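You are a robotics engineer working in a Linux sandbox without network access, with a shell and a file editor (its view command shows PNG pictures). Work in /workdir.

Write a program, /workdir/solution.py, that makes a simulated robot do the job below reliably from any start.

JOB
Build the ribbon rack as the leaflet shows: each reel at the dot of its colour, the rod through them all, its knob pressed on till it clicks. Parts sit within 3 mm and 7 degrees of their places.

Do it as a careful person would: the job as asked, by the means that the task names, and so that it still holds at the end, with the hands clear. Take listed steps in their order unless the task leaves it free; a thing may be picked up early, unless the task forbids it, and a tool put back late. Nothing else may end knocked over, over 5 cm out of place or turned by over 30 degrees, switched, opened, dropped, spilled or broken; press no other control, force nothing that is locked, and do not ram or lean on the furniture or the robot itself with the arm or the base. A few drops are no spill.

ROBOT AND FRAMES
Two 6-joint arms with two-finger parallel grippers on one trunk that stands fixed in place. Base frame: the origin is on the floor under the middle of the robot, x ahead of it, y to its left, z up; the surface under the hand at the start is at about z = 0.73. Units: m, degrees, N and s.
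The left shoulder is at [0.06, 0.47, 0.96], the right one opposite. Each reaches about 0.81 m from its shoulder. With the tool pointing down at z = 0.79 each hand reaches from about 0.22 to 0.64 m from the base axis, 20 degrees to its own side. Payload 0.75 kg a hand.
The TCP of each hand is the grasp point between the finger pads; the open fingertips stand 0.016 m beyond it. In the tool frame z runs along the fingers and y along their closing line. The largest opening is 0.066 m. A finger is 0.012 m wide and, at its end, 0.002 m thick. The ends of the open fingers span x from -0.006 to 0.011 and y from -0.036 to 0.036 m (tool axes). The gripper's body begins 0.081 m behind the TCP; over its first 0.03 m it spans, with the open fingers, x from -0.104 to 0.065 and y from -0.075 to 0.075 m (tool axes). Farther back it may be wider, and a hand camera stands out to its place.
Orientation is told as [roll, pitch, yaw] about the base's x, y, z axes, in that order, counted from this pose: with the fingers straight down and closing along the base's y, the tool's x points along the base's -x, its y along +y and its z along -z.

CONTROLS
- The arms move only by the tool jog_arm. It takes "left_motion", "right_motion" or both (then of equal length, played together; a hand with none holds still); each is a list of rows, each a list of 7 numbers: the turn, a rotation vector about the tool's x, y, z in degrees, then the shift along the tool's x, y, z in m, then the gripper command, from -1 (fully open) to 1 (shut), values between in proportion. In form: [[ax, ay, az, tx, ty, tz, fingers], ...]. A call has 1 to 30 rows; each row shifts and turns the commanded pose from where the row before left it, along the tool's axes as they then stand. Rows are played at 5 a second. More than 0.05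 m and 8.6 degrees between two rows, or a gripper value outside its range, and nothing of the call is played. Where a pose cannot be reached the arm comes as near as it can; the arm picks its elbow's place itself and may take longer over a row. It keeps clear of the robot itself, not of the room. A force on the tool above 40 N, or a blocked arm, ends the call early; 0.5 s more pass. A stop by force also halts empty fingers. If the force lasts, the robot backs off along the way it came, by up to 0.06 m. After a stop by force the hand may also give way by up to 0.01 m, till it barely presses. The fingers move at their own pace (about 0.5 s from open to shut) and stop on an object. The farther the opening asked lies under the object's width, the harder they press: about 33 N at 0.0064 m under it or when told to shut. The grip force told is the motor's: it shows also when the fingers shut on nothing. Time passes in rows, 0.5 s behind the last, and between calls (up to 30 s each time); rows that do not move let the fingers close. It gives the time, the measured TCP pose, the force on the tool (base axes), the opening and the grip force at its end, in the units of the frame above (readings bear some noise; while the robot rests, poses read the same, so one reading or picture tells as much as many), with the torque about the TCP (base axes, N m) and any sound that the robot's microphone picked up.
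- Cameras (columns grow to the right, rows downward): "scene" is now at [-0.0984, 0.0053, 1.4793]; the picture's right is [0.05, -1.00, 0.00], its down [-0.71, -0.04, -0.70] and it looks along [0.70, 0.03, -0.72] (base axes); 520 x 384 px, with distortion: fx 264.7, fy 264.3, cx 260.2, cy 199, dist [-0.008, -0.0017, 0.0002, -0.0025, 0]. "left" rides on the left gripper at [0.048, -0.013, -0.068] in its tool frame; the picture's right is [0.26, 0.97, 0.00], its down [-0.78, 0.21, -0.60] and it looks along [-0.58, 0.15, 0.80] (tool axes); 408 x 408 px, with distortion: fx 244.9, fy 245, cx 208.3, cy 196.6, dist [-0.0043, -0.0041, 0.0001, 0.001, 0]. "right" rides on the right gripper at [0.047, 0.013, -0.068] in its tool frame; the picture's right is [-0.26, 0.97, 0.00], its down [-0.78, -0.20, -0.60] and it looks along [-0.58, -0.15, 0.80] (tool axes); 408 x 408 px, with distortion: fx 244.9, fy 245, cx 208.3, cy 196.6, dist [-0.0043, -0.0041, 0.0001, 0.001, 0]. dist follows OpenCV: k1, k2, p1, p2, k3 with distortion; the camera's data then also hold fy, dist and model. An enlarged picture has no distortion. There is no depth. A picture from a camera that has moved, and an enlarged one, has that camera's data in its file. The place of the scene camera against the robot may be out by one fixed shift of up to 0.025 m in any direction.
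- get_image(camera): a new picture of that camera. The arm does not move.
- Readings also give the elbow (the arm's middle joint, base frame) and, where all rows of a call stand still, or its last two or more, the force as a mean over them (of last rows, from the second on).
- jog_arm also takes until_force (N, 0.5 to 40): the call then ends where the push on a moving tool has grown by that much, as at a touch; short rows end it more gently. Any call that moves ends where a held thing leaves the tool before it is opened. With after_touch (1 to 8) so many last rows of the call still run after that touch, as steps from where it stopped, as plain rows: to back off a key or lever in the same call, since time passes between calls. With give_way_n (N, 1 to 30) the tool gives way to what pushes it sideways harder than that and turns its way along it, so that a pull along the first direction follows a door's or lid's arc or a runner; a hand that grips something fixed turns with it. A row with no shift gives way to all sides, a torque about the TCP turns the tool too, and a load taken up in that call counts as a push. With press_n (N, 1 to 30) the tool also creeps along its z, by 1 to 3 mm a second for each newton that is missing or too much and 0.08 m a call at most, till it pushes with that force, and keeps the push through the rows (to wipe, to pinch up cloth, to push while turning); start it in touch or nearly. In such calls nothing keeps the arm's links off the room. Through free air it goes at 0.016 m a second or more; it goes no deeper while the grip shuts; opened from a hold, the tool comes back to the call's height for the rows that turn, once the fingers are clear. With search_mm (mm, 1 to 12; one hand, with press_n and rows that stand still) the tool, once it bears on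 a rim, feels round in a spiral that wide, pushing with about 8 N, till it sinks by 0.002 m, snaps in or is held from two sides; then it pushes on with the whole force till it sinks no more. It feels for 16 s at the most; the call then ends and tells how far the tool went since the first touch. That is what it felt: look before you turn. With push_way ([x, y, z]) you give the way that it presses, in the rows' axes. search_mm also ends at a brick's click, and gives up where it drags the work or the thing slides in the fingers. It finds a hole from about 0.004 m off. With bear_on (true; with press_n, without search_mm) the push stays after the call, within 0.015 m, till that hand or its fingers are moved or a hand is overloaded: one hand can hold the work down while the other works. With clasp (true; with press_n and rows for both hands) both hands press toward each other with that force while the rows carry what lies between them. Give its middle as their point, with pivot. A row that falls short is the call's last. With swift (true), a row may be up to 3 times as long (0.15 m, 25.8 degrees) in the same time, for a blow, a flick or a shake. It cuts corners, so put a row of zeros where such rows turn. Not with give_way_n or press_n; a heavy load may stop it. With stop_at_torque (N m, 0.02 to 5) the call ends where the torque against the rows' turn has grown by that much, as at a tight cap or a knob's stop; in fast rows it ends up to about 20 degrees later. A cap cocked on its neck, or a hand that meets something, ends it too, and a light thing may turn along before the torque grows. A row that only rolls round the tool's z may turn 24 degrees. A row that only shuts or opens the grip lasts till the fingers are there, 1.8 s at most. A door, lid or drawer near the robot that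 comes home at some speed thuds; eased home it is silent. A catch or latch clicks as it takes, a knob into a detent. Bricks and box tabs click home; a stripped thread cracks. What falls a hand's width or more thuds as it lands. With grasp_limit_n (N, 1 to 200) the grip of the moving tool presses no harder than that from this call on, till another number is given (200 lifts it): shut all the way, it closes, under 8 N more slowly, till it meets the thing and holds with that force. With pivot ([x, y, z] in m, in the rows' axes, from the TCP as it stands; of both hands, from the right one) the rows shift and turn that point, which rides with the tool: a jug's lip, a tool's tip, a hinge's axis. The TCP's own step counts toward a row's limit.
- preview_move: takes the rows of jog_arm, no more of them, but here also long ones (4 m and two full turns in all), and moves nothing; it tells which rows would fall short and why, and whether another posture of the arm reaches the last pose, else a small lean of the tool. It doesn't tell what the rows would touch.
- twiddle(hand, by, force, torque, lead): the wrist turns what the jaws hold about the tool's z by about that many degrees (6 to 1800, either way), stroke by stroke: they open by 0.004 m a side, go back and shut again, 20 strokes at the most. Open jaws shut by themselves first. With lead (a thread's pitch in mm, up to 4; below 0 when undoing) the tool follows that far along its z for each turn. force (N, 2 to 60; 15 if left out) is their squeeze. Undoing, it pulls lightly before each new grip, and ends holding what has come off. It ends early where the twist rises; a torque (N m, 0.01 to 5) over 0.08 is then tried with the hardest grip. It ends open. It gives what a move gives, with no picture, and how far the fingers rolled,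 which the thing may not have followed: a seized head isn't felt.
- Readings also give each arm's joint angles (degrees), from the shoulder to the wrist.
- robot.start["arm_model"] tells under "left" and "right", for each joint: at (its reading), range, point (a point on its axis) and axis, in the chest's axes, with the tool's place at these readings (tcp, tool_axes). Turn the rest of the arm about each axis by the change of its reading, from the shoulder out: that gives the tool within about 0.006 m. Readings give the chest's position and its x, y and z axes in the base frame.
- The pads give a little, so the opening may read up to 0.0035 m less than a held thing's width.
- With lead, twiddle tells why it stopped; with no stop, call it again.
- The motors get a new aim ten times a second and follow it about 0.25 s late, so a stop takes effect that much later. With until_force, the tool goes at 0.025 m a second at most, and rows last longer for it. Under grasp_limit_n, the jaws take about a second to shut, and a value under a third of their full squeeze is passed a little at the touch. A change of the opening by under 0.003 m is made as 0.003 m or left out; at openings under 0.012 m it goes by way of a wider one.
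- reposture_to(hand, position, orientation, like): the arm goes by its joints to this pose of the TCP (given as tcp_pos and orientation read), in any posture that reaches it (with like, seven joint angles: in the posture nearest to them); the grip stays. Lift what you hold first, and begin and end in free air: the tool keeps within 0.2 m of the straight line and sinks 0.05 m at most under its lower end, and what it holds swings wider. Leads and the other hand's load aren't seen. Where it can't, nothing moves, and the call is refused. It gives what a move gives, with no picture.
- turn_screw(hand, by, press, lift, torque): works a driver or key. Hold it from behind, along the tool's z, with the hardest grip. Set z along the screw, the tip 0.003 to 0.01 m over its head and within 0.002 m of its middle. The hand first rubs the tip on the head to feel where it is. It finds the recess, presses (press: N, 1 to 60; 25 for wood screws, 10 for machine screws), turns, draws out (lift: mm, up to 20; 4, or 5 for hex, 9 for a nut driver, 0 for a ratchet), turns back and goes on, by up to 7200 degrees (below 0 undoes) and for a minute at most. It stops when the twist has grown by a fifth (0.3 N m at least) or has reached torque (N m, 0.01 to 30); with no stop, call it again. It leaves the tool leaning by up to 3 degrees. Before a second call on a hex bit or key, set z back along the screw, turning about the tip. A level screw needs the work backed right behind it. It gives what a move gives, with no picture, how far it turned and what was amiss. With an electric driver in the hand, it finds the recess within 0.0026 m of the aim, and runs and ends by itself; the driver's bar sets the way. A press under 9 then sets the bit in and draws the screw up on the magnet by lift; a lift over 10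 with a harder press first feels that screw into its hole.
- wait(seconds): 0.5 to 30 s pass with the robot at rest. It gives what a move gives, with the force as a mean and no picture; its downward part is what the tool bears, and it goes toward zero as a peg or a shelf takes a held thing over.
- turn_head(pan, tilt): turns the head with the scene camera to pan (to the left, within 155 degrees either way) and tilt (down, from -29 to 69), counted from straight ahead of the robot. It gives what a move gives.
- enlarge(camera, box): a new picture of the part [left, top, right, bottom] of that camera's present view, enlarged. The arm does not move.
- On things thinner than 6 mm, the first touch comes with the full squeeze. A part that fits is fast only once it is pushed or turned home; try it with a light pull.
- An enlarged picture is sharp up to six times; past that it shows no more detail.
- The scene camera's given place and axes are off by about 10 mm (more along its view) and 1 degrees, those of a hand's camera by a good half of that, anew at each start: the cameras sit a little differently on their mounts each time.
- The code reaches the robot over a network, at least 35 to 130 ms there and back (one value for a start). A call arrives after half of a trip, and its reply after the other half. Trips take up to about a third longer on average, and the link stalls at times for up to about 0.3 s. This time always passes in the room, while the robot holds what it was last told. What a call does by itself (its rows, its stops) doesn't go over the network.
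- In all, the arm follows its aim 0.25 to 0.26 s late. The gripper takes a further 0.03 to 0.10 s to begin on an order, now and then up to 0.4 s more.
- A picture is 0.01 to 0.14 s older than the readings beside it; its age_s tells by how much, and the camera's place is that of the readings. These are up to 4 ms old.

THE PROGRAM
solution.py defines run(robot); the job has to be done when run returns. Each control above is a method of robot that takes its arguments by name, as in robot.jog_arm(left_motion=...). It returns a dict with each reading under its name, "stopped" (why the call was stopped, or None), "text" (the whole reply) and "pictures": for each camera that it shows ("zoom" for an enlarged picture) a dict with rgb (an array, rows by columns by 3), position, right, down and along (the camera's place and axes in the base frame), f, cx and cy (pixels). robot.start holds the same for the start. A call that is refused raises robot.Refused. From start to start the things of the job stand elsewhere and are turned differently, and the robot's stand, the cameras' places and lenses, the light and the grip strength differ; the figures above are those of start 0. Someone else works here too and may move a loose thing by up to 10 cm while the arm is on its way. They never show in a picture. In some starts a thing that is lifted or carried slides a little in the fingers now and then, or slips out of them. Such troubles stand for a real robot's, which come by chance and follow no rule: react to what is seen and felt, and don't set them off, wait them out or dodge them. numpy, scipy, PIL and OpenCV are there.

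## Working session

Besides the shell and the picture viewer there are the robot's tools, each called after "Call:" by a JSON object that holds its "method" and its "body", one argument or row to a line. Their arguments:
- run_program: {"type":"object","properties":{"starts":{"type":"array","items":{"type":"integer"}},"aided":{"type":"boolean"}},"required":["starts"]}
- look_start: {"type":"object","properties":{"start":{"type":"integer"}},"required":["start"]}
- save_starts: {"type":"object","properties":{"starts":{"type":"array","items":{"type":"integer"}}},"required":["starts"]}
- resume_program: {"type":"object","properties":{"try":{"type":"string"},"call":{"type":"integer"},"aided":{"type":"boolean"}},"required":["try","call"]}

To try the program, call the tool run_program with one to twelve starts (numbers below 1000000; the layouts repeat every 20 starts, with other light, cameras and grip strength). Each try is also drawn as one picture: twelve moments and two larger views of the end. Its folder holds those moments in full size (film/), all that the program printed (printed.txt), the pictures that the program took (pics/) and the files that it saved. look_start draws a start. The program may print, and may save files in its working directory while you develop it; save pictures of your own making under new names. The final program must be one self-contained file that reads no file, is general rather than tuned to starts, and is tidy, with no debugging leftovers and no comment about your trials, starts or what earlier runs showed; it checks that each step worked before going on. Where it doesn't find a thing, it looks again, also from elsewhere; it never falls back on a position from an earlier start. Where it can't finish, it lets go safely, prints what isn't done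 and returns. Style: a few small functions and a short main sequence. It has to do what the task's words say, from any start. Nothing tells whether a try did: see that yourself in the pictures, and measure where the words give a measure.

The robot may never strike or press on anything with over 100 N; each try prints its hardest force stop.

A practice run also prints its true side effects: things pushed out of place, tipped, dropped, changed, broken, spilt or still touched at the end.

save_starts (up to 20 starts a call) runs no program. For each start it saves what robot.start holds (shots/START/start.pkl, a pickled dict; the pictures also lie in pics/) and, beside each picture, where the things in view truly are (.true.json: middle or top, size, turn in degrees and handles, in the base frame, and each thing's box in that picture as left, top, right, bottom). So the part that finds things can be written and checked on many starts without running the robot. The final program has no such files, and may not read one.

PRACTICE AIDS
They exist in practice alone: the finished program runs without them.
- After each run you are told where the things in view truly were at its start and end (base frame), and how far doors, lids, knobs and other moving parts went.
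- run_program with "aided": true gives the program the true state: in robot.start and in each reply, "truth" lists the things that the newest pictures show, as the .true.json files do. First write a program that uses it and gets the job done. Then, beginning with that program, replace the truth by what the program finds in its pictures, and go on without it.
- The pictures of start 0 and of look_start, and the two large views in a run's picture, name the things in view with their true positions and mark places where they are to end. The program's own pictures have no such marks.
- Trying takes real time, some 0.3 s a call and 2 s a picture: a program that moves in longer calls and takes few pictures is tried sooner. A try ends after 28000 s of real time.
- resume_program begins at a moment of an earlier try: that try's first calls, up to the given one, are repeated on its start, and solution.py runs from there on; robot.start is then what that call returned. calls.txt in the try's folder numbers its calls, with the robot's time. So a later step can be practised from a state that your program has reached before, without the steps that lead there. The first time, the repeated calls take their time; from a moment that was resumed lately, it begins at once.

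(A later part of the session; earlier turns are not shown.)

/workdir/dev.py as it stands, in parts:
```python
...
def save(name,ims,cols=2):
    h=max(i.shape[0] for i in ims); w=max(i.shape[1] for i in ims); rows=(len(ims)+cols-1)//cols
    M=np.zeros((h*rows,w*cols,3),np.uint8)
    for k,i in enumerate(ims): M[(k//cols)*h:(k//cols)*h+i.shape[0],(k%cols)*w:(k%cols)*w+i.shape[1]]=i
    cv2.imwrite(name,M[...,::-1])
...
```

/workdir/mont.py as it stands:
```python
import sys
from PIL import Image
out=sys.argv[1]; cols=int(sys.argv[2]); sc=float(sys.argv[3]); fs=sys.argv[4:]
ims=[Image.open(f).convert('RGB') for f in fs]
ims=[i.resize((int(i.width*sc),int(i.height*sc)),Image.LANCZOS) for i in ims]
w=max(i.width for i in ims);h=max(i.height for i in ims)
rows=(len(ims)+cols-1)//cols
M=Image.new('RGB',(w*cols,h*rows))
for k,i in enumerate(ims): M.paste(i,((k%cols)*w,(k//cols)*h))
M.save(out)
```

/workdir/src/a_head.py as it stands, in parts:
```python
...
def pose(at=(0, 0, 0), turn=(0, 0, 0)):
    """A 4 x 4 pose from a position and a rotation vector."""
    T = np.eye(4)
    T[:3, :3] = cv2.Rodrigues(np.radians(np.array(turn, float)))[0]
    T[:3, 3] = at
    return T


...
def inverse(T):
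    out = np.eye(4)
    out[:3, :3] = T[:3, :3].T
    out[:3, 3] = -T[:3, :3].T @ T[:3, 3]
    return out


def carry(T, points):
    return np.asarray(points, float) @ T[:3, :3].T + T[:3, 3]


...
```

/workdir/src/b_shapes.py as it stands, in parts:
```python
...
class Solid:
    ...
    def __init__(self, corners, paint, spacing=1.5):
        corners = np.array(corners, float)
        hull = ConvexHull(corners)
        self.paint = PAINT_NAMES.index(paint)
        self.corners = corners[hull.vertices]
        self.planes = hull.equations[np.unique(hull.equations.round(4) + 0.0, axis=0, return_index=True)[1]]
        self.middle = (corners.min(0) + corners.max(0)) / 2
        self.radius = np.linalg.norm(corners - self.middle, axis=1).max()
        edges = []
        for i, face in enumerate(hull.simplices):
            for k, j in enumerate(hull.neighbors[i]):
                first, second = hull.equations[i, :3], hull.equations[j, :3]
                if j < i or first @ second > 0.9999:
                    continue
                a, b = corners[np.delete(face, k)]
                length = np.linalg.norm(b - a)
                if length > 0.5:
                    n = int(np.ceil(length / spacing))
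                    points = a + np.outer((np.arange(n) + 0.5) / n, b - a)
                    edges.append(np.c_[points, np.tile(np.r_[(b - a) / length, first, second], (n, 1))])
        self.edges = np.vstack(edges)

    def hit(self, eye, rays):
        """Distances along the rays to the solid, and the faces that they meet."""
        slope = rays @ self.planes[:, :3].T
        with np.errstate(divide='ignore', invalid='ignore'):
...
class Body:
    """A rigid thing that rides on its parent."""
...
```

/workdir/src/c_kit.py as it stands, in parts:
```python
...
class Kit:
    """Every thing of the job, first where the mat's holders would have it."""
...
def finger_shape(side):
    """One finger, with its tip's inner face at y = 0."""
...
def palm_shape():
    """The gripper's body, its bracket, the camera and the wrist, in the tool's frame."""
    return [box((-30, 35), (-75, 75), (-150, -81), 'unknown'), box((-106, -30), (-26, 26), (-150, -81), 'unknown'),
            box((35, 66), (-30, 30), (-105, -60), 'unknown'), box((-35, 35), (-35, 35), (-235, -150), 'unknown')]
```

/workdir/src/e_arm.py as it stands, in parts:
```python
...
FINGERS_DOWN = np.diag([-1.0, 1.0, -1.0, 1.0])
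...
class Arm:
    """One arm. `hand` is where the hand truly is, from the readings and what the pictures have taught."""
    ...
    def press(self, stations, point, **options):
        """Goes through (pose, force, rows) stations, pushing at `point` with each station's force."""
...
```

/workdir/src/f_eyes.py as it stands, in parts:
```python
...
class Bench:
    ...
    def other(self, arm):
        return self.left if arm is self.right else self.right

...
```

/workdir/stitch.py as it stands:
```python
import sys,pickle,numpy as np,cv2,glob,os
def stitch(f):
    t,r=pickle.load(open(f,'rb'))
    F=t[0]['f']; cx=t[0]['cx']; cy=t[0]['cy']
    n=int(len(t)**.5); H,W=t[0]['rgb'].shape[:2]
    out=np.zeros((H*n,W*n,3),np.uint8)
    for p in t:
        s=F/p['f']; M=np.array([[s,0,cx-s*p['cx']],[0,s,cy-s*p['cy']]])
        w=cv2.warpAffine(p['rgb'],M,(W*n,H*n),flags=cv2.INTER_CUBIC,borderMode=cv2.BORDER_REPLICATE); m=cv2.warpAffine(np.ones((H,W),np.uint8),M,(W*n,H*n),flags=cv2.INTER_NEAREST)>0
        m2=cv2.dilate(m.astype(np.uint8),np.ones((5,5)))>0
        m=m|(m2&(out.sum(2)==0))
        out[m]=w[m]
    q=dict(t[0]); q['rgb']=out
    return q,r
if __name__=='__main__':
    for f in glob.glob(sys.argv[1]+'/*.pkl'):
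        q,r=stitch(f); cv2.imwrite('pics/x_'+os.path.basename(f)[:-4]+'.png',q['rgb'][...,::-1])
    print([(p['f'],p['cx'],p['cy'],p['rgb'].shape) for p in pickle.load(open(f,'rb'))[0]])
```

Call:
{"method": "run_program", "body": {
  "starts": [4]
}}

```text
start 4: the program ran to its end; ended at 451 s after 279 calls; force stops 3, the hardest at 42 N; side effects: none; picture: runs/016_start4/film.png
truly, at the start (base frame, m): ribbon rack base middle [0.443, 0.025, 0.759], turned -99.0 degrees; rack end middle [0.31, -0.247, 0.766], turned -90.0 degrees; rack end middle [0.31, -0.337, 0.766], turned -90.0 degrees; rack divider middle [0.475, -0.198, 0.766], turned -90.0 degrees; rack divider middle [0.475, -0.246, 0.766], turned -90.0 degrees; rack divider middle [0.475, -0.294, 0.766], turned -90.0 degrees; rack divider middle [0.475, -0.342, 0.766], turned -90.0 degrees; rack divider middle [0.474, -0.39, 0.766], turned -90.0 degrees; ribbon reel middle [0.342, 0.308, 0.767], turned 0.0 degrees; ribbon reel middle [0.467, 0.233, 0.767], turned 0.0 degrees; ribbon reel middle [0.343, 0.383, 0.767], turned 0.0 degrees; ribbon reel middle [0.467, 0.383, 0.767], turned 0.0 degrees; ribbon reel middle [0.342, 0.233, 0.767], turned 0.0 degrees; ribbon reel middle [0.467, 0.308, 0.767], turned 0.0 degrees; reel rod middle [0.33, 0.002, 0.755], turned 180.0 degrees; guide rail middle [0.283, 0.003, 0.75], turned -90.0 degrees
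truly, at the end (base frame, m): ribbon rack base middle [0.428, 0.086, 0.759], turned -101.0 degrees; rack end middle [0.407, -0.014, 0.786], turned -102.0 degrees; rack end middle [0.31, -0.334, 0.766], turned -90.0 degrees; rack divider middle [0.522, -0.028, 0.761], turned -102.0 degrees; rack divider middle [0.475, -0.243, 0.766], turned -90.0 degrees; rack divider middle [0.475, -0.291, 0.766], turned -90.0 degrees; rack divider middle [0.475, -0.339, 0.766], turned -90.0 degrees; ribbon reel middle [0.342, 0.311, 0.767], turned 0.0 degrees; ribbon reel middle [0.467, 0.235, 0.767], turned 0.0 degrees; ribbon reel middle [0.343, 0.386, 0.767], turned 0.0 degrees; ribbon reel middle [0.468, 0.385, 0.767], turned 0.0 degrees; ribbon reel middle [0.342, 0.236, 0.767], turned 0.0 degrees; ribbon reel middle [0.467, 0.31, 0.767], turned 0.0 degrees; reel rod middle [0.331, 0.005, 0.755], turned 180.0 degrees; guide rail middle [0.284, 0.006, 0.75], turned -90.0 degrees; guide rail middle [0.24, 0.006, 0.75], turned -90.0 degrees
25 -0.43] [ 60.4   21.69 -10.01]
0 4 [-1.25 -0.16 -0.53 -0.09  0.01  0.14] -> [ -1.47  -0.1  -13.05   0.65   1.26  -0.49] [-1.4 -1.5  3.9] [ 0.27  0.35 -0.12] [ 59.17  20.83 -10.68]
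1 7 [ 7.07 -1.81  1.23  0.41 -0.24  0.2 ] -> [ 6.68  2.36  3.99  1.54  0.46 -1.28] [ -5.8 -14.   26.7] [ 0.22  1.31 -0.27] [ 59.68  20.72 -11.25]
1 7 [ 2.33  1.31  3.61  0.05 -0.75 -0.01] -> [ 4.67  2.88  5.11  1.69  0.34 -1.61] [ -8.  -15.1  26.7] [ 0.17  1.32 -0.43] [ 59.84  20.15 -11.09]
1 7 [-0.13  0.53  1.42 -0.08 -0.35 -0.34] -> [-2.29 -1.09  2.32  0.96  0.98 -2.2 ] [-14.9 -20.3  28.1] [ 0.11  1.35 -0.55] [ 60.02  20.03 -10.93]
1 7 [-0.22  1.44  2.27  0.03 -0.28  0.12] -> [-1.4  -0.84  2.81  1.38  0.87 -2.11] [-14.  -19.8  26.1] [ 0.08  1.38 -0.68] [ 60.14  20.22 -10.74]
1 7 [-0.78  2.41  4.61 -0.1  -0.71  0.76] -> [-0.91  0.59  3.93  1.46  0.41 -1.24] [-11.3 -15.4  25.9] [ 0.07  1.41 -0.7 ] [ 60.32  20.68 -10.64]
1 7 [ 0.72 -0.33  2.55 -0.03 -0.28 -0.62] -> [-0.78 -6.04  4.33  0.52  0.6  -2.89] [-3.2 -3.1  4.6] [ 0.02  1.42 -0.82] [ 60.4  20.7 -10.7]
1 7 [ 0.14  1.89  8.61  0.87 -0.04 -0.24] -> [-2.92 -6.24 -1.69  0.56  1.41 -2.29] [-12.2 -15.7  17.9] [-0.01  1.4  -0.94] [ 60.17  20.19 -10.81]
1 3 [ 1.28 -0.79  0.58  0.04  0.03  0.2 ] -> [-2.59 -7.12 -3.44 -0.07  0.96 -2.41] [-16.5 -22.1  23.5] [ 0.01  1.38 -0.89] [ 59.93  19.5  -10.63]
2 7 [12.97 -8.18  3.5  -0.45 -0.98 -1.66] -> [ 11.8  -11.64   7.56   0.83   0.33  -3.98] [-4.6 -5.4  6.7] [ 0.05  1.38 -0.81] [ 60.97  16.87 -10.69]
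2 7 [10.63  1.96 33.1   2.05 -2.07 -2.04] -> [21.13 -2.04 24.72  3.47 -0.26 -4.36] [ 2.8 -3.3 18.5] [ 0.02  1.41 -0.89] [ 60.19  16.91 -10.84]
2 7 [11.93  4.49 23.67  2.13 -1.18 -0.5 ] -> [18.21 -4.58  9.4   2.03  0.64 -2.69] [ 3.2 -4.7 23.7] [ 0.02  1.41 -0.83] [ 60.    16.66 -10.92]
2 7 [13.23 -7.02  0.91 -0.03  0.2  -2.13] -> [12.89 -6.27  4.87  1.4   0.52 -2.94] [ -1.9 -12.7  26.9] [ 0.15  1.42 -0.48] [ 59.7   16.46 -11.09]
2 7 [ 8.66 -6.43  1.59 -0.67 -0.5  -1.55] -> [ 7.69 -7.35  6.85  0.37  0.43 -2.83] [ -9.  -22.6  30.5] [ 0.28  1.4  -0.14] [ 59.54  16.41 -11.18]
2 7 [ 8.56 -5.27  1.66 -0.03 -0.13 -0.96] -> [12.88 -9.45  3.8   0.45  0.82 -2.77] [-1.1 -3.3  0.2] [ 0.21  1.34 -0.44] [ 59.69  16.9  -11.17]
2 7 [-0.17  2.38  9.85  0.8  -0.18 -0.31] -> [-0.8   4.3  12.51  2.04  0.66 -1.6 ] [-5.3 -7.  16.7] [ 0.23  1.33 -0.38] [ 59.26  16.94 -11.31]
2 7 [ 0.69  3.99  7.4   0.58 -0.85  1.09] -> [-0.89  5.01 12.33  2.24  0.48 -0.71] [-6.9 -9.7 22.8] [ 0.22  1.31 -0.38] [ 59.69  17.1  -11.24]
```

```bash
cd /workdir && sed -n 7,20p runs/016_start4/printed.txt
```

```text
0 6 [ 0.99  0.16  0.19 -0.02 -0.16 -0.79] -> [ -1.25  -0.53 -12.65   0.71   1.42  -1.4 ] [-2.8 -3.4  8.9] [ 0.81  0.22 -0.66] [62.13 21.89 -9.11]
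0 3 [-1.94  0.42 -0.37 -0.22  0.11  0.68] -> [ -1.23  -0.64 -12.53   0.5    0.95  -0.54] [-1.8 -4.   7.1] [ 0.69  0.22 -0.68] [61.69 21.69 -9.33]
0 3 [-0.04 -0.41  0.04 -0.19  0.03  0.14] -> [ -1.23  -0.5  -12.57   0.72   1.14  -1.31] [-0.5 -2.   5.9] [ 0.65  0.1  -0.67] [61.51 21.66 -9.42]
0 3 [ 1.47  0.21  0.18  0.14  0.02 -0.81] -> [ -1.13  -0.35 -12.78   0.52   1.75  -1.67] [-3.8 -2.3  7.9] [ 0.66  0.06 -1.03] [61.4  21.66 -9.45]
0 3 [ 1.13 -0.45  0.58  0.1   0.13  0.31] -> [ -1.37  -0.55 -12.99   0.67   1.16  -0.8 ] [-1.5 -1.6  4.9] [ 0.55  0.38 -0.4 ] [61.05 21.59 -9.61]
0 3 [-0.91  0.08 -0.26 -0.04 -0.15  0.13] -> [ -1.72   0.2  -12.98   0.76   1.51  -0.96] [-1.4 -2.3  3.7] [ 0.49  0.44 -0.13] [61.06 21.59 -9.63]
0 3 [-0.22 -0.11 -0.08  0.18 -0.18 -0.8 ] -> [ -1.9   -0.19 -12.62   0.68   1.94  -1.36] [-1.8 -2.5  6.5] [ 0.35  0.25 -0.43] [ 60.4   21.69 -10.01]
0 4 [-1.25 -0.16 -0.53 -0.09  0.01  0.14] -> [ -1.47  -0.1  -13.05   0.65   1.26  -0.49] [-1.4 -1.5  3.9] [ 0.27  0.35 -0.12] [ 59.17  20.83 -10.68]
1 7 [ 7.07 -1.81  1.23  0.41 -0.24  0.2 ] -> [ 6.68  2.36  3.99  1.54  0.46 -1.28] [ -5.8 -14.   26.7] [ 0.22  1.31 -0.27] [ 59.68  20.72 -11.25]
1 7 [ 2.33  1.31  3.61  0.05 -0.75 -0.01] -> [ 4.67  2.88  5.11  1.69  0.34 -1.61] [ -8.  -15.1  26.7] [ 0.17  1.32 -0.43] [ 59.84  20.15 -11.09]
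1 7 [-0.13  0.53  1.42 -0.08 -0.35 -0.34] -> [-2.29 -1.09  2.32  0.96  0.98 -2.2 ] [-14.9 -20.3  28.1] [ 0.11  1.35 -0.55] [ 60.02  20.03 -10.93]
1 7 [-0.22  1.44  2.27  0.03 -0.28  0.12] -> [-1.4  -0.84  2.81  1.38  0.87 -2.11] [-14.  -19.8  26.1] [ 0.08  1.38 -0.68] [ 60.14  20.22 -10.74]
1 7 [-0.78  2.41  4.61 -0.1  -0.71  0.76] -> [-0.91  0.59  3.93  1.46  0.41 -1.24] [-11.3 -15.4  25.9] [ 0.07  1.41 -0.7 ] [ 60.32  20.68 -10.64]
1 7 [ 0.72 -0.33  2.55 -0.03 -0.28 -0.62] -> [-0.78 -6.04  4.33  0.52  0.6  -2.89] [-3.2 -3.1  4.6] [ 0.02  1.42 -0.82] [ 60.4  20.7 -10.7]
```

```bash
cd /workdir && ls runs/016_start4/pics | wc -l; ls runs/016_start4/film; grep -n -i "stop" runs/016_start4/calls.txt | head; python3 - <<'E'
from PIL import Image
import glob
fs=sorted(glob.glob('/workdir/runs/016_start4/film/*.png'))[:12]
M=Image.new('RGB',(1560,3*330))
for k,f in enumerate(fs[3:12]):
    i=Image.open(f).convert('RGB'); w,h=i.size
    M.paste(i.crop((int(w*.35),int(h*.45),int(w*.75),int(h*.79))).resize((520,330),Image.LANCZOS),((k%3)*520,(k//3)*330))
M.save('/workdir/pics/m1.png')
E
ls runs/016_start4/pics | sed -n 50,66p
```

```text
128
00_0s.png
01_25s.png
02_52s.png
03_70s.png
04_94s.png
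05_120s.png
06_154s.png
07_196s.png
08_256s.png
09_304s.png
10_376s.png
11_451s.png
094_right.png
098_right.json
098_right.png
104_right.json
104_right.png
108_right.json
108_right.png
112_right.json
112_right.png
122_right.json
122_right.png
127_right.json
127_right.png
129_right.json
129_right.png
139_right.json
139_right.png
```

View /workdir/pics/m1.png

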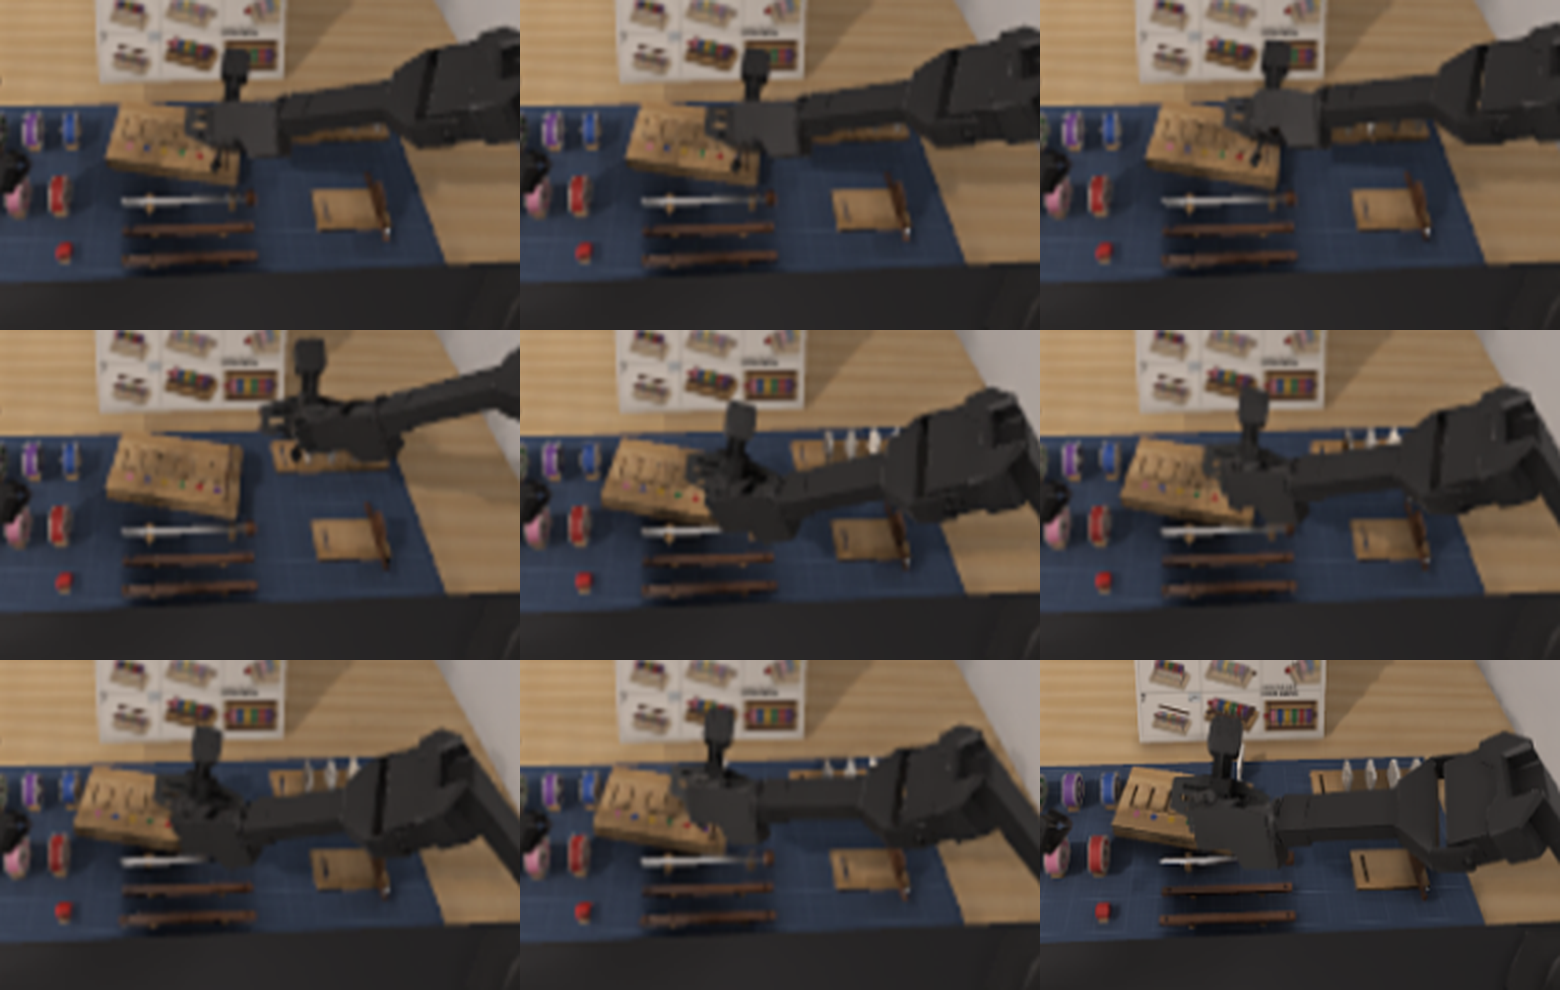

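```bash
cd /workdir && ls runs/016_start4/pics | grep png | sed -n 30,44p | tr '\n' ' '; python3 mont.py pics/m1.png 4 1 $(ls runs/016_start4/pics/*.png | sed -n 30,37p); sed -n 125,160p runs/016_start4/calls.txt | tr '\n' ';'
```

```text
122_right.png 127_right.png 129_right.png 139_right.png 142_right.png 151_right.png 155_right.png 164_right.png 167_right.png 176_right.png 179_right.png 188_right.png 191_right.png 200_right.png 203_right.png 125 192.2 s get_image;126 194.6 s jog_arm;127 196.3 s jog_arm;128 196.4 s get_image;129 197.8 s jog_arm;130 198.8 s jog_arm;131 199.9 s jog_arm;132 200.9 s jog_arm;133 202.0 s jog_arm;134 203.1 s jog_arm;135 208.4 s jog_arm;136 208.5 s get_image;137 210.9 s jog_arm;138 212.5 s jog_arm;139 212.7 s get_image;140 214.1 s jog_arm;141 215.1 s jog_arm;142 216.2 s jog_arm;143 217.2 s jog_arm;144 218.3 s jog_arm;145 219.3 s jog_arm;146 224.6 s jog_arm;147 224.7 s get_image;148 227.1 s jog_arm;149 228.7 s jog_arm;150 228.9 s get_image;151 230.2 s jog_arm;152 231.3 s jog_arm;153 232.4 s jog_arm;154 233.4 s jog_arm;155 234.4 s jog_arm;156 235.5 s jog_arm;157 240.8 s jog_arm;158 240.9 s get_image;159 243.3 s jog_arm;160 244.9 s jog_arm;
```

View /workdir/pics/m1.png

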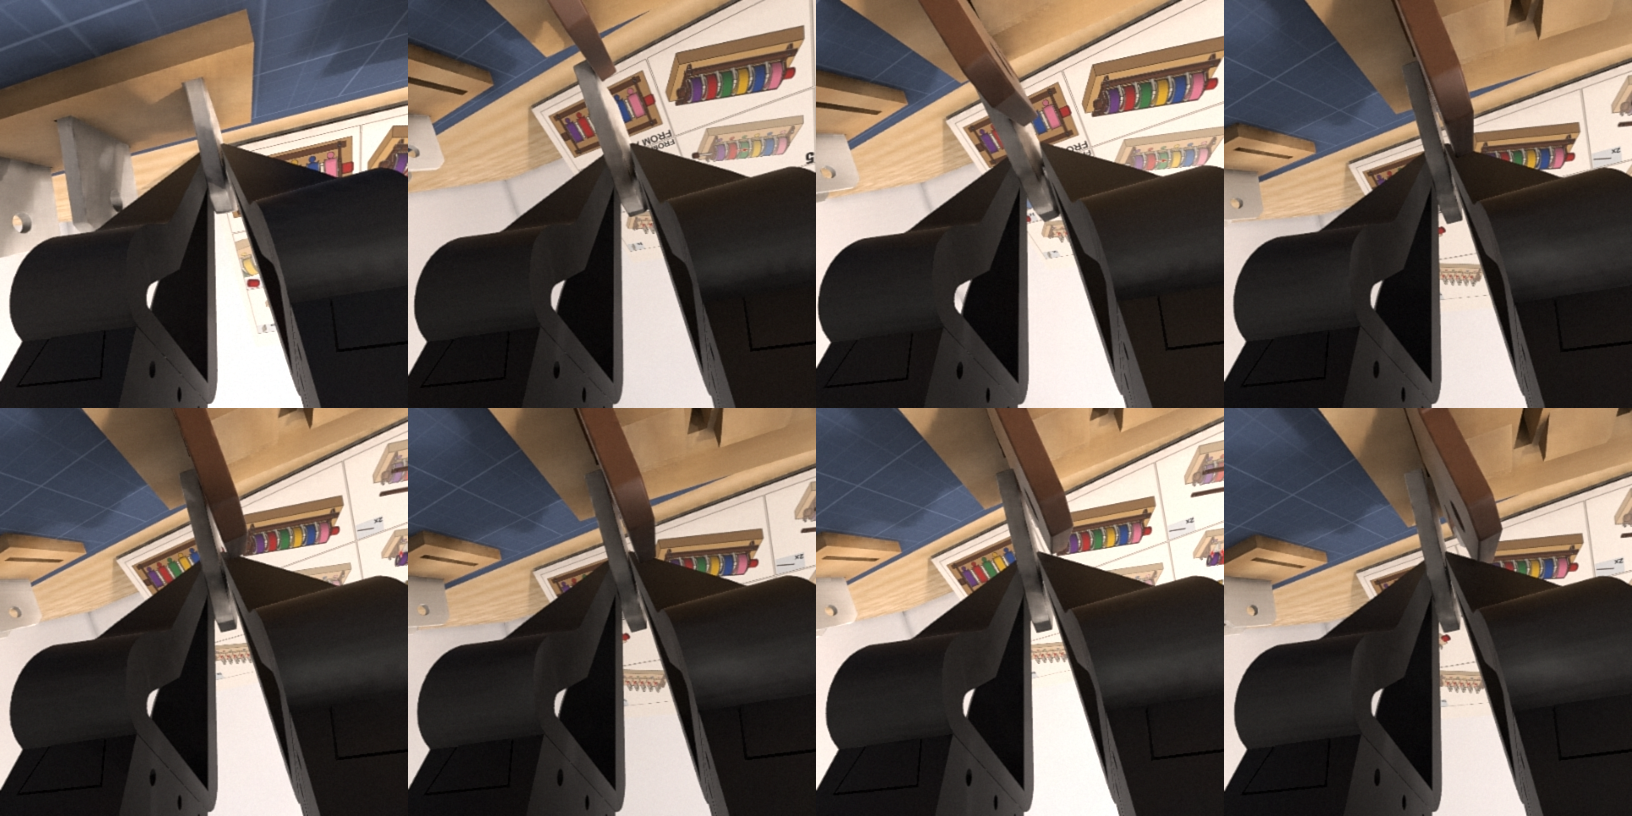

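```bash
cd /workdir
python3 - <<'E'
s=open('/workdir/src/b_shapes.py').read()
s=s.replace("""        self.edges = np.vstack(edges)

""","""        self.edges = np.vstack(edges)
        self.cloud = np.vstack([self.corners, self.edges[:, :3]])
        self.cloud = self.cloud[np.unique(np.floor(self.cloud / 4), axis=0, return_index=True)[1]]

""")
s=s.rstrip()+'''


class Bulk:
    """Bodies frozen in one frame, to measure how near they come to others."""

    def __init__(self, bodies, frame=np.eye(4)):
        placed = [(inverse(frame) @ body.world, solid) for body in bodies for solid in body.solids]
        self.planes = [solid.planes @ inverse(T) for T, solid in placed]
        self.middles = np.array([carry(T, solid.middle) for T, solid in placed])
        self.radii = np.array([solid.radius for _, solid in placed])
        self.corners = np.vstack([carry(T, solid.corners[::len(solid.corners) // 24 + 1]) for T, solid in placed])
        self.cloud = np.vstack([carry(T, solid.cloud) for T, solid in placed])

    def distance(self, points, most):
        squares = (points ** 2).sum(1) - 2 * self.middles @ points.T + (self.middles ** 2).sum(1)[:, None]
        near = squares < (self.radii[:, None] + most) ** 2
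        for k in np.flatnonzero(near.any(1)):
            most = min(most, (points[near[k]] @ self.planes[k][:, :3].T + self.planes[k][:, 3]).max(1).min())
        return most

    def gap(self, T, other, most=12):
        """The distance to the other bulk when this one's frame is at T, up to `most`."""
        return self.distance(carry(inverse(T), other.cloud), other.distance(carry(T, self.corners), most))


'''
open('/workdir/src/b_shapes.py','w').write(s)
E
python3 - <<'E'
import sys; sys.path.insert(0,'/workdir')
from dev import *
import time
k=Kit(); t=time.time(); W=Bulk([k.table]+k.things); print(time.time()-t,len(W.cloud))
h=Body('h',palm_shape()); F=[Body('f',finger_shape(s),h,pose((0,s*10,0))) for s in (-1,1)]
H=Bulk([h]+F); t=time.time()
for z in range(100): g=H.gap(pose((450,0,800+z*.3))@FINGERS_DOWN,W)
print((time.time()-t)/100,g,len(H.corners))
E
python3 mont.py pics/m1.png 2 1 pics/x_o1.png pics/x_o2.png
```

```text
0.0031349658966064453 13385
0.0010318899154663087 12 104
```

View /workdir/pics/m1.png

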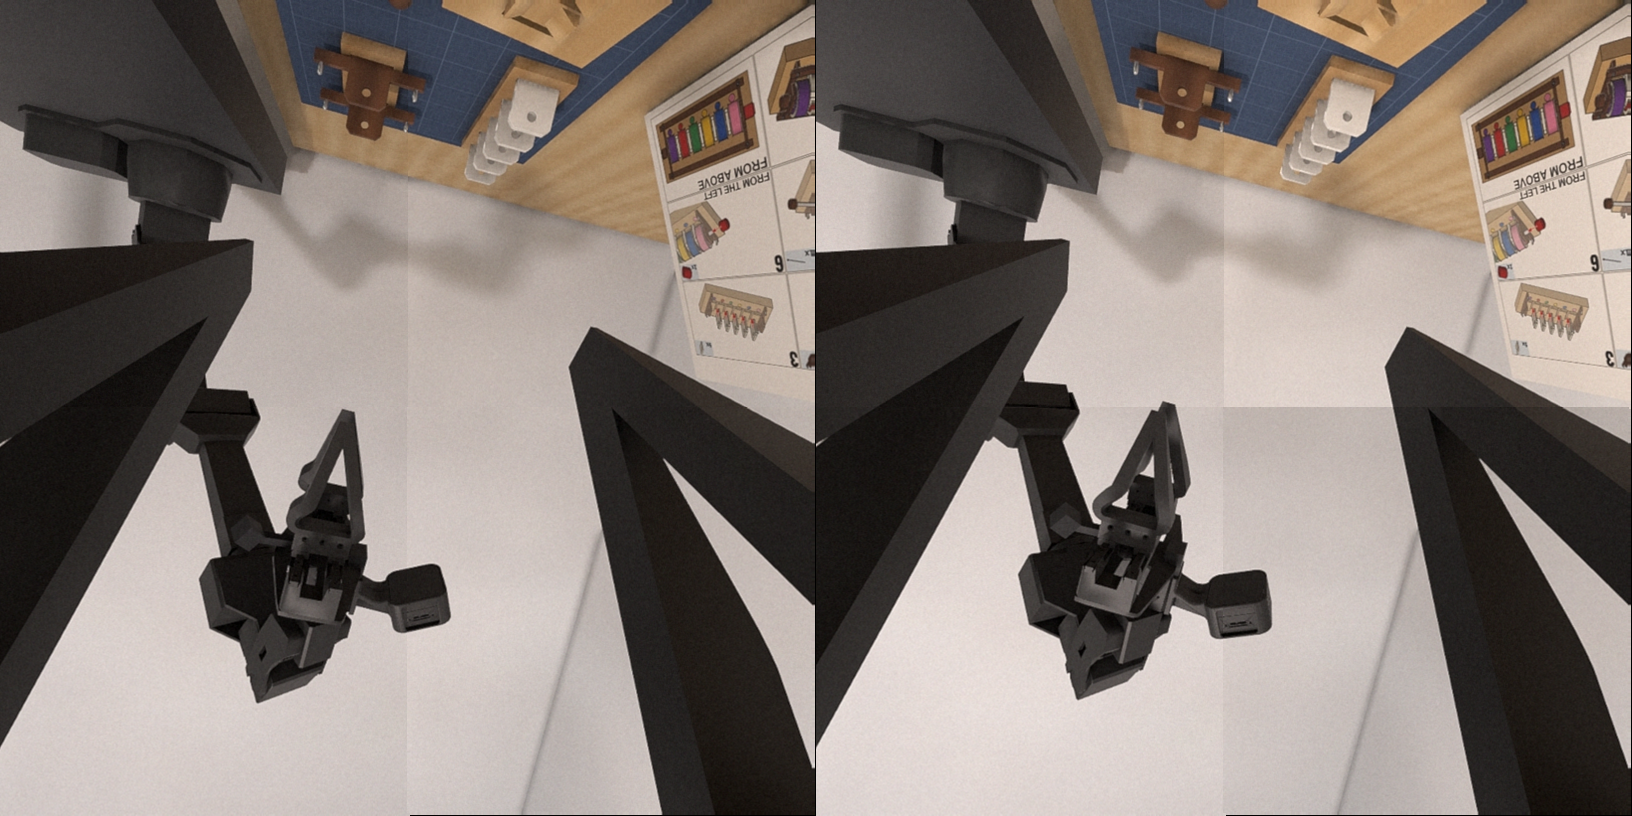

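```bash
cd /workdir && ls && wc -l src/*.py exp/*.py && cat build.sh x.sh
```

```text
Cr.pkl
F.json
P.json
__pycache__
build.sh
calib.py
calib2.py
calib3.py
cams.pkl
dev.py
e1.pkl
exp
kin0.py
mont.py
pics
runs
shots
solution.py
src
start0
stitch.py
t1.py
t10.py
t11.py
t2.py
t3.py
t4.py
t5.py
t6.py
t7.py
t8.py
t9.py
x.sh
xlib.py
   48 src/a_head.py
  121 src/b_shapes.py
  105 src/c_kit.py
  229 src/d_vision.py
  214 src/e_arm.py
   59 src/f_eyes.py
   40 exp/common.py
   31 exp/e1.py
   29 exp/e2.py
   25 exp/e3.py
   30 exp/e4.py
   14 exp/e5.py
   22 exp/e6.py
  967 total
#!/bin/sh
# usage: build.sh [tail file]  (default: src/z_main.py)
cd /workdir; cat src/[a-y]_*.py ${1:-src/z_main.py} > solution.py; python3 -m py_compile solution.py
#!/bin/sh
cd /workdir; cat exp/common.py exp/$1.py > /tmp/t.py; ./build.sh /tmp/t.py
```

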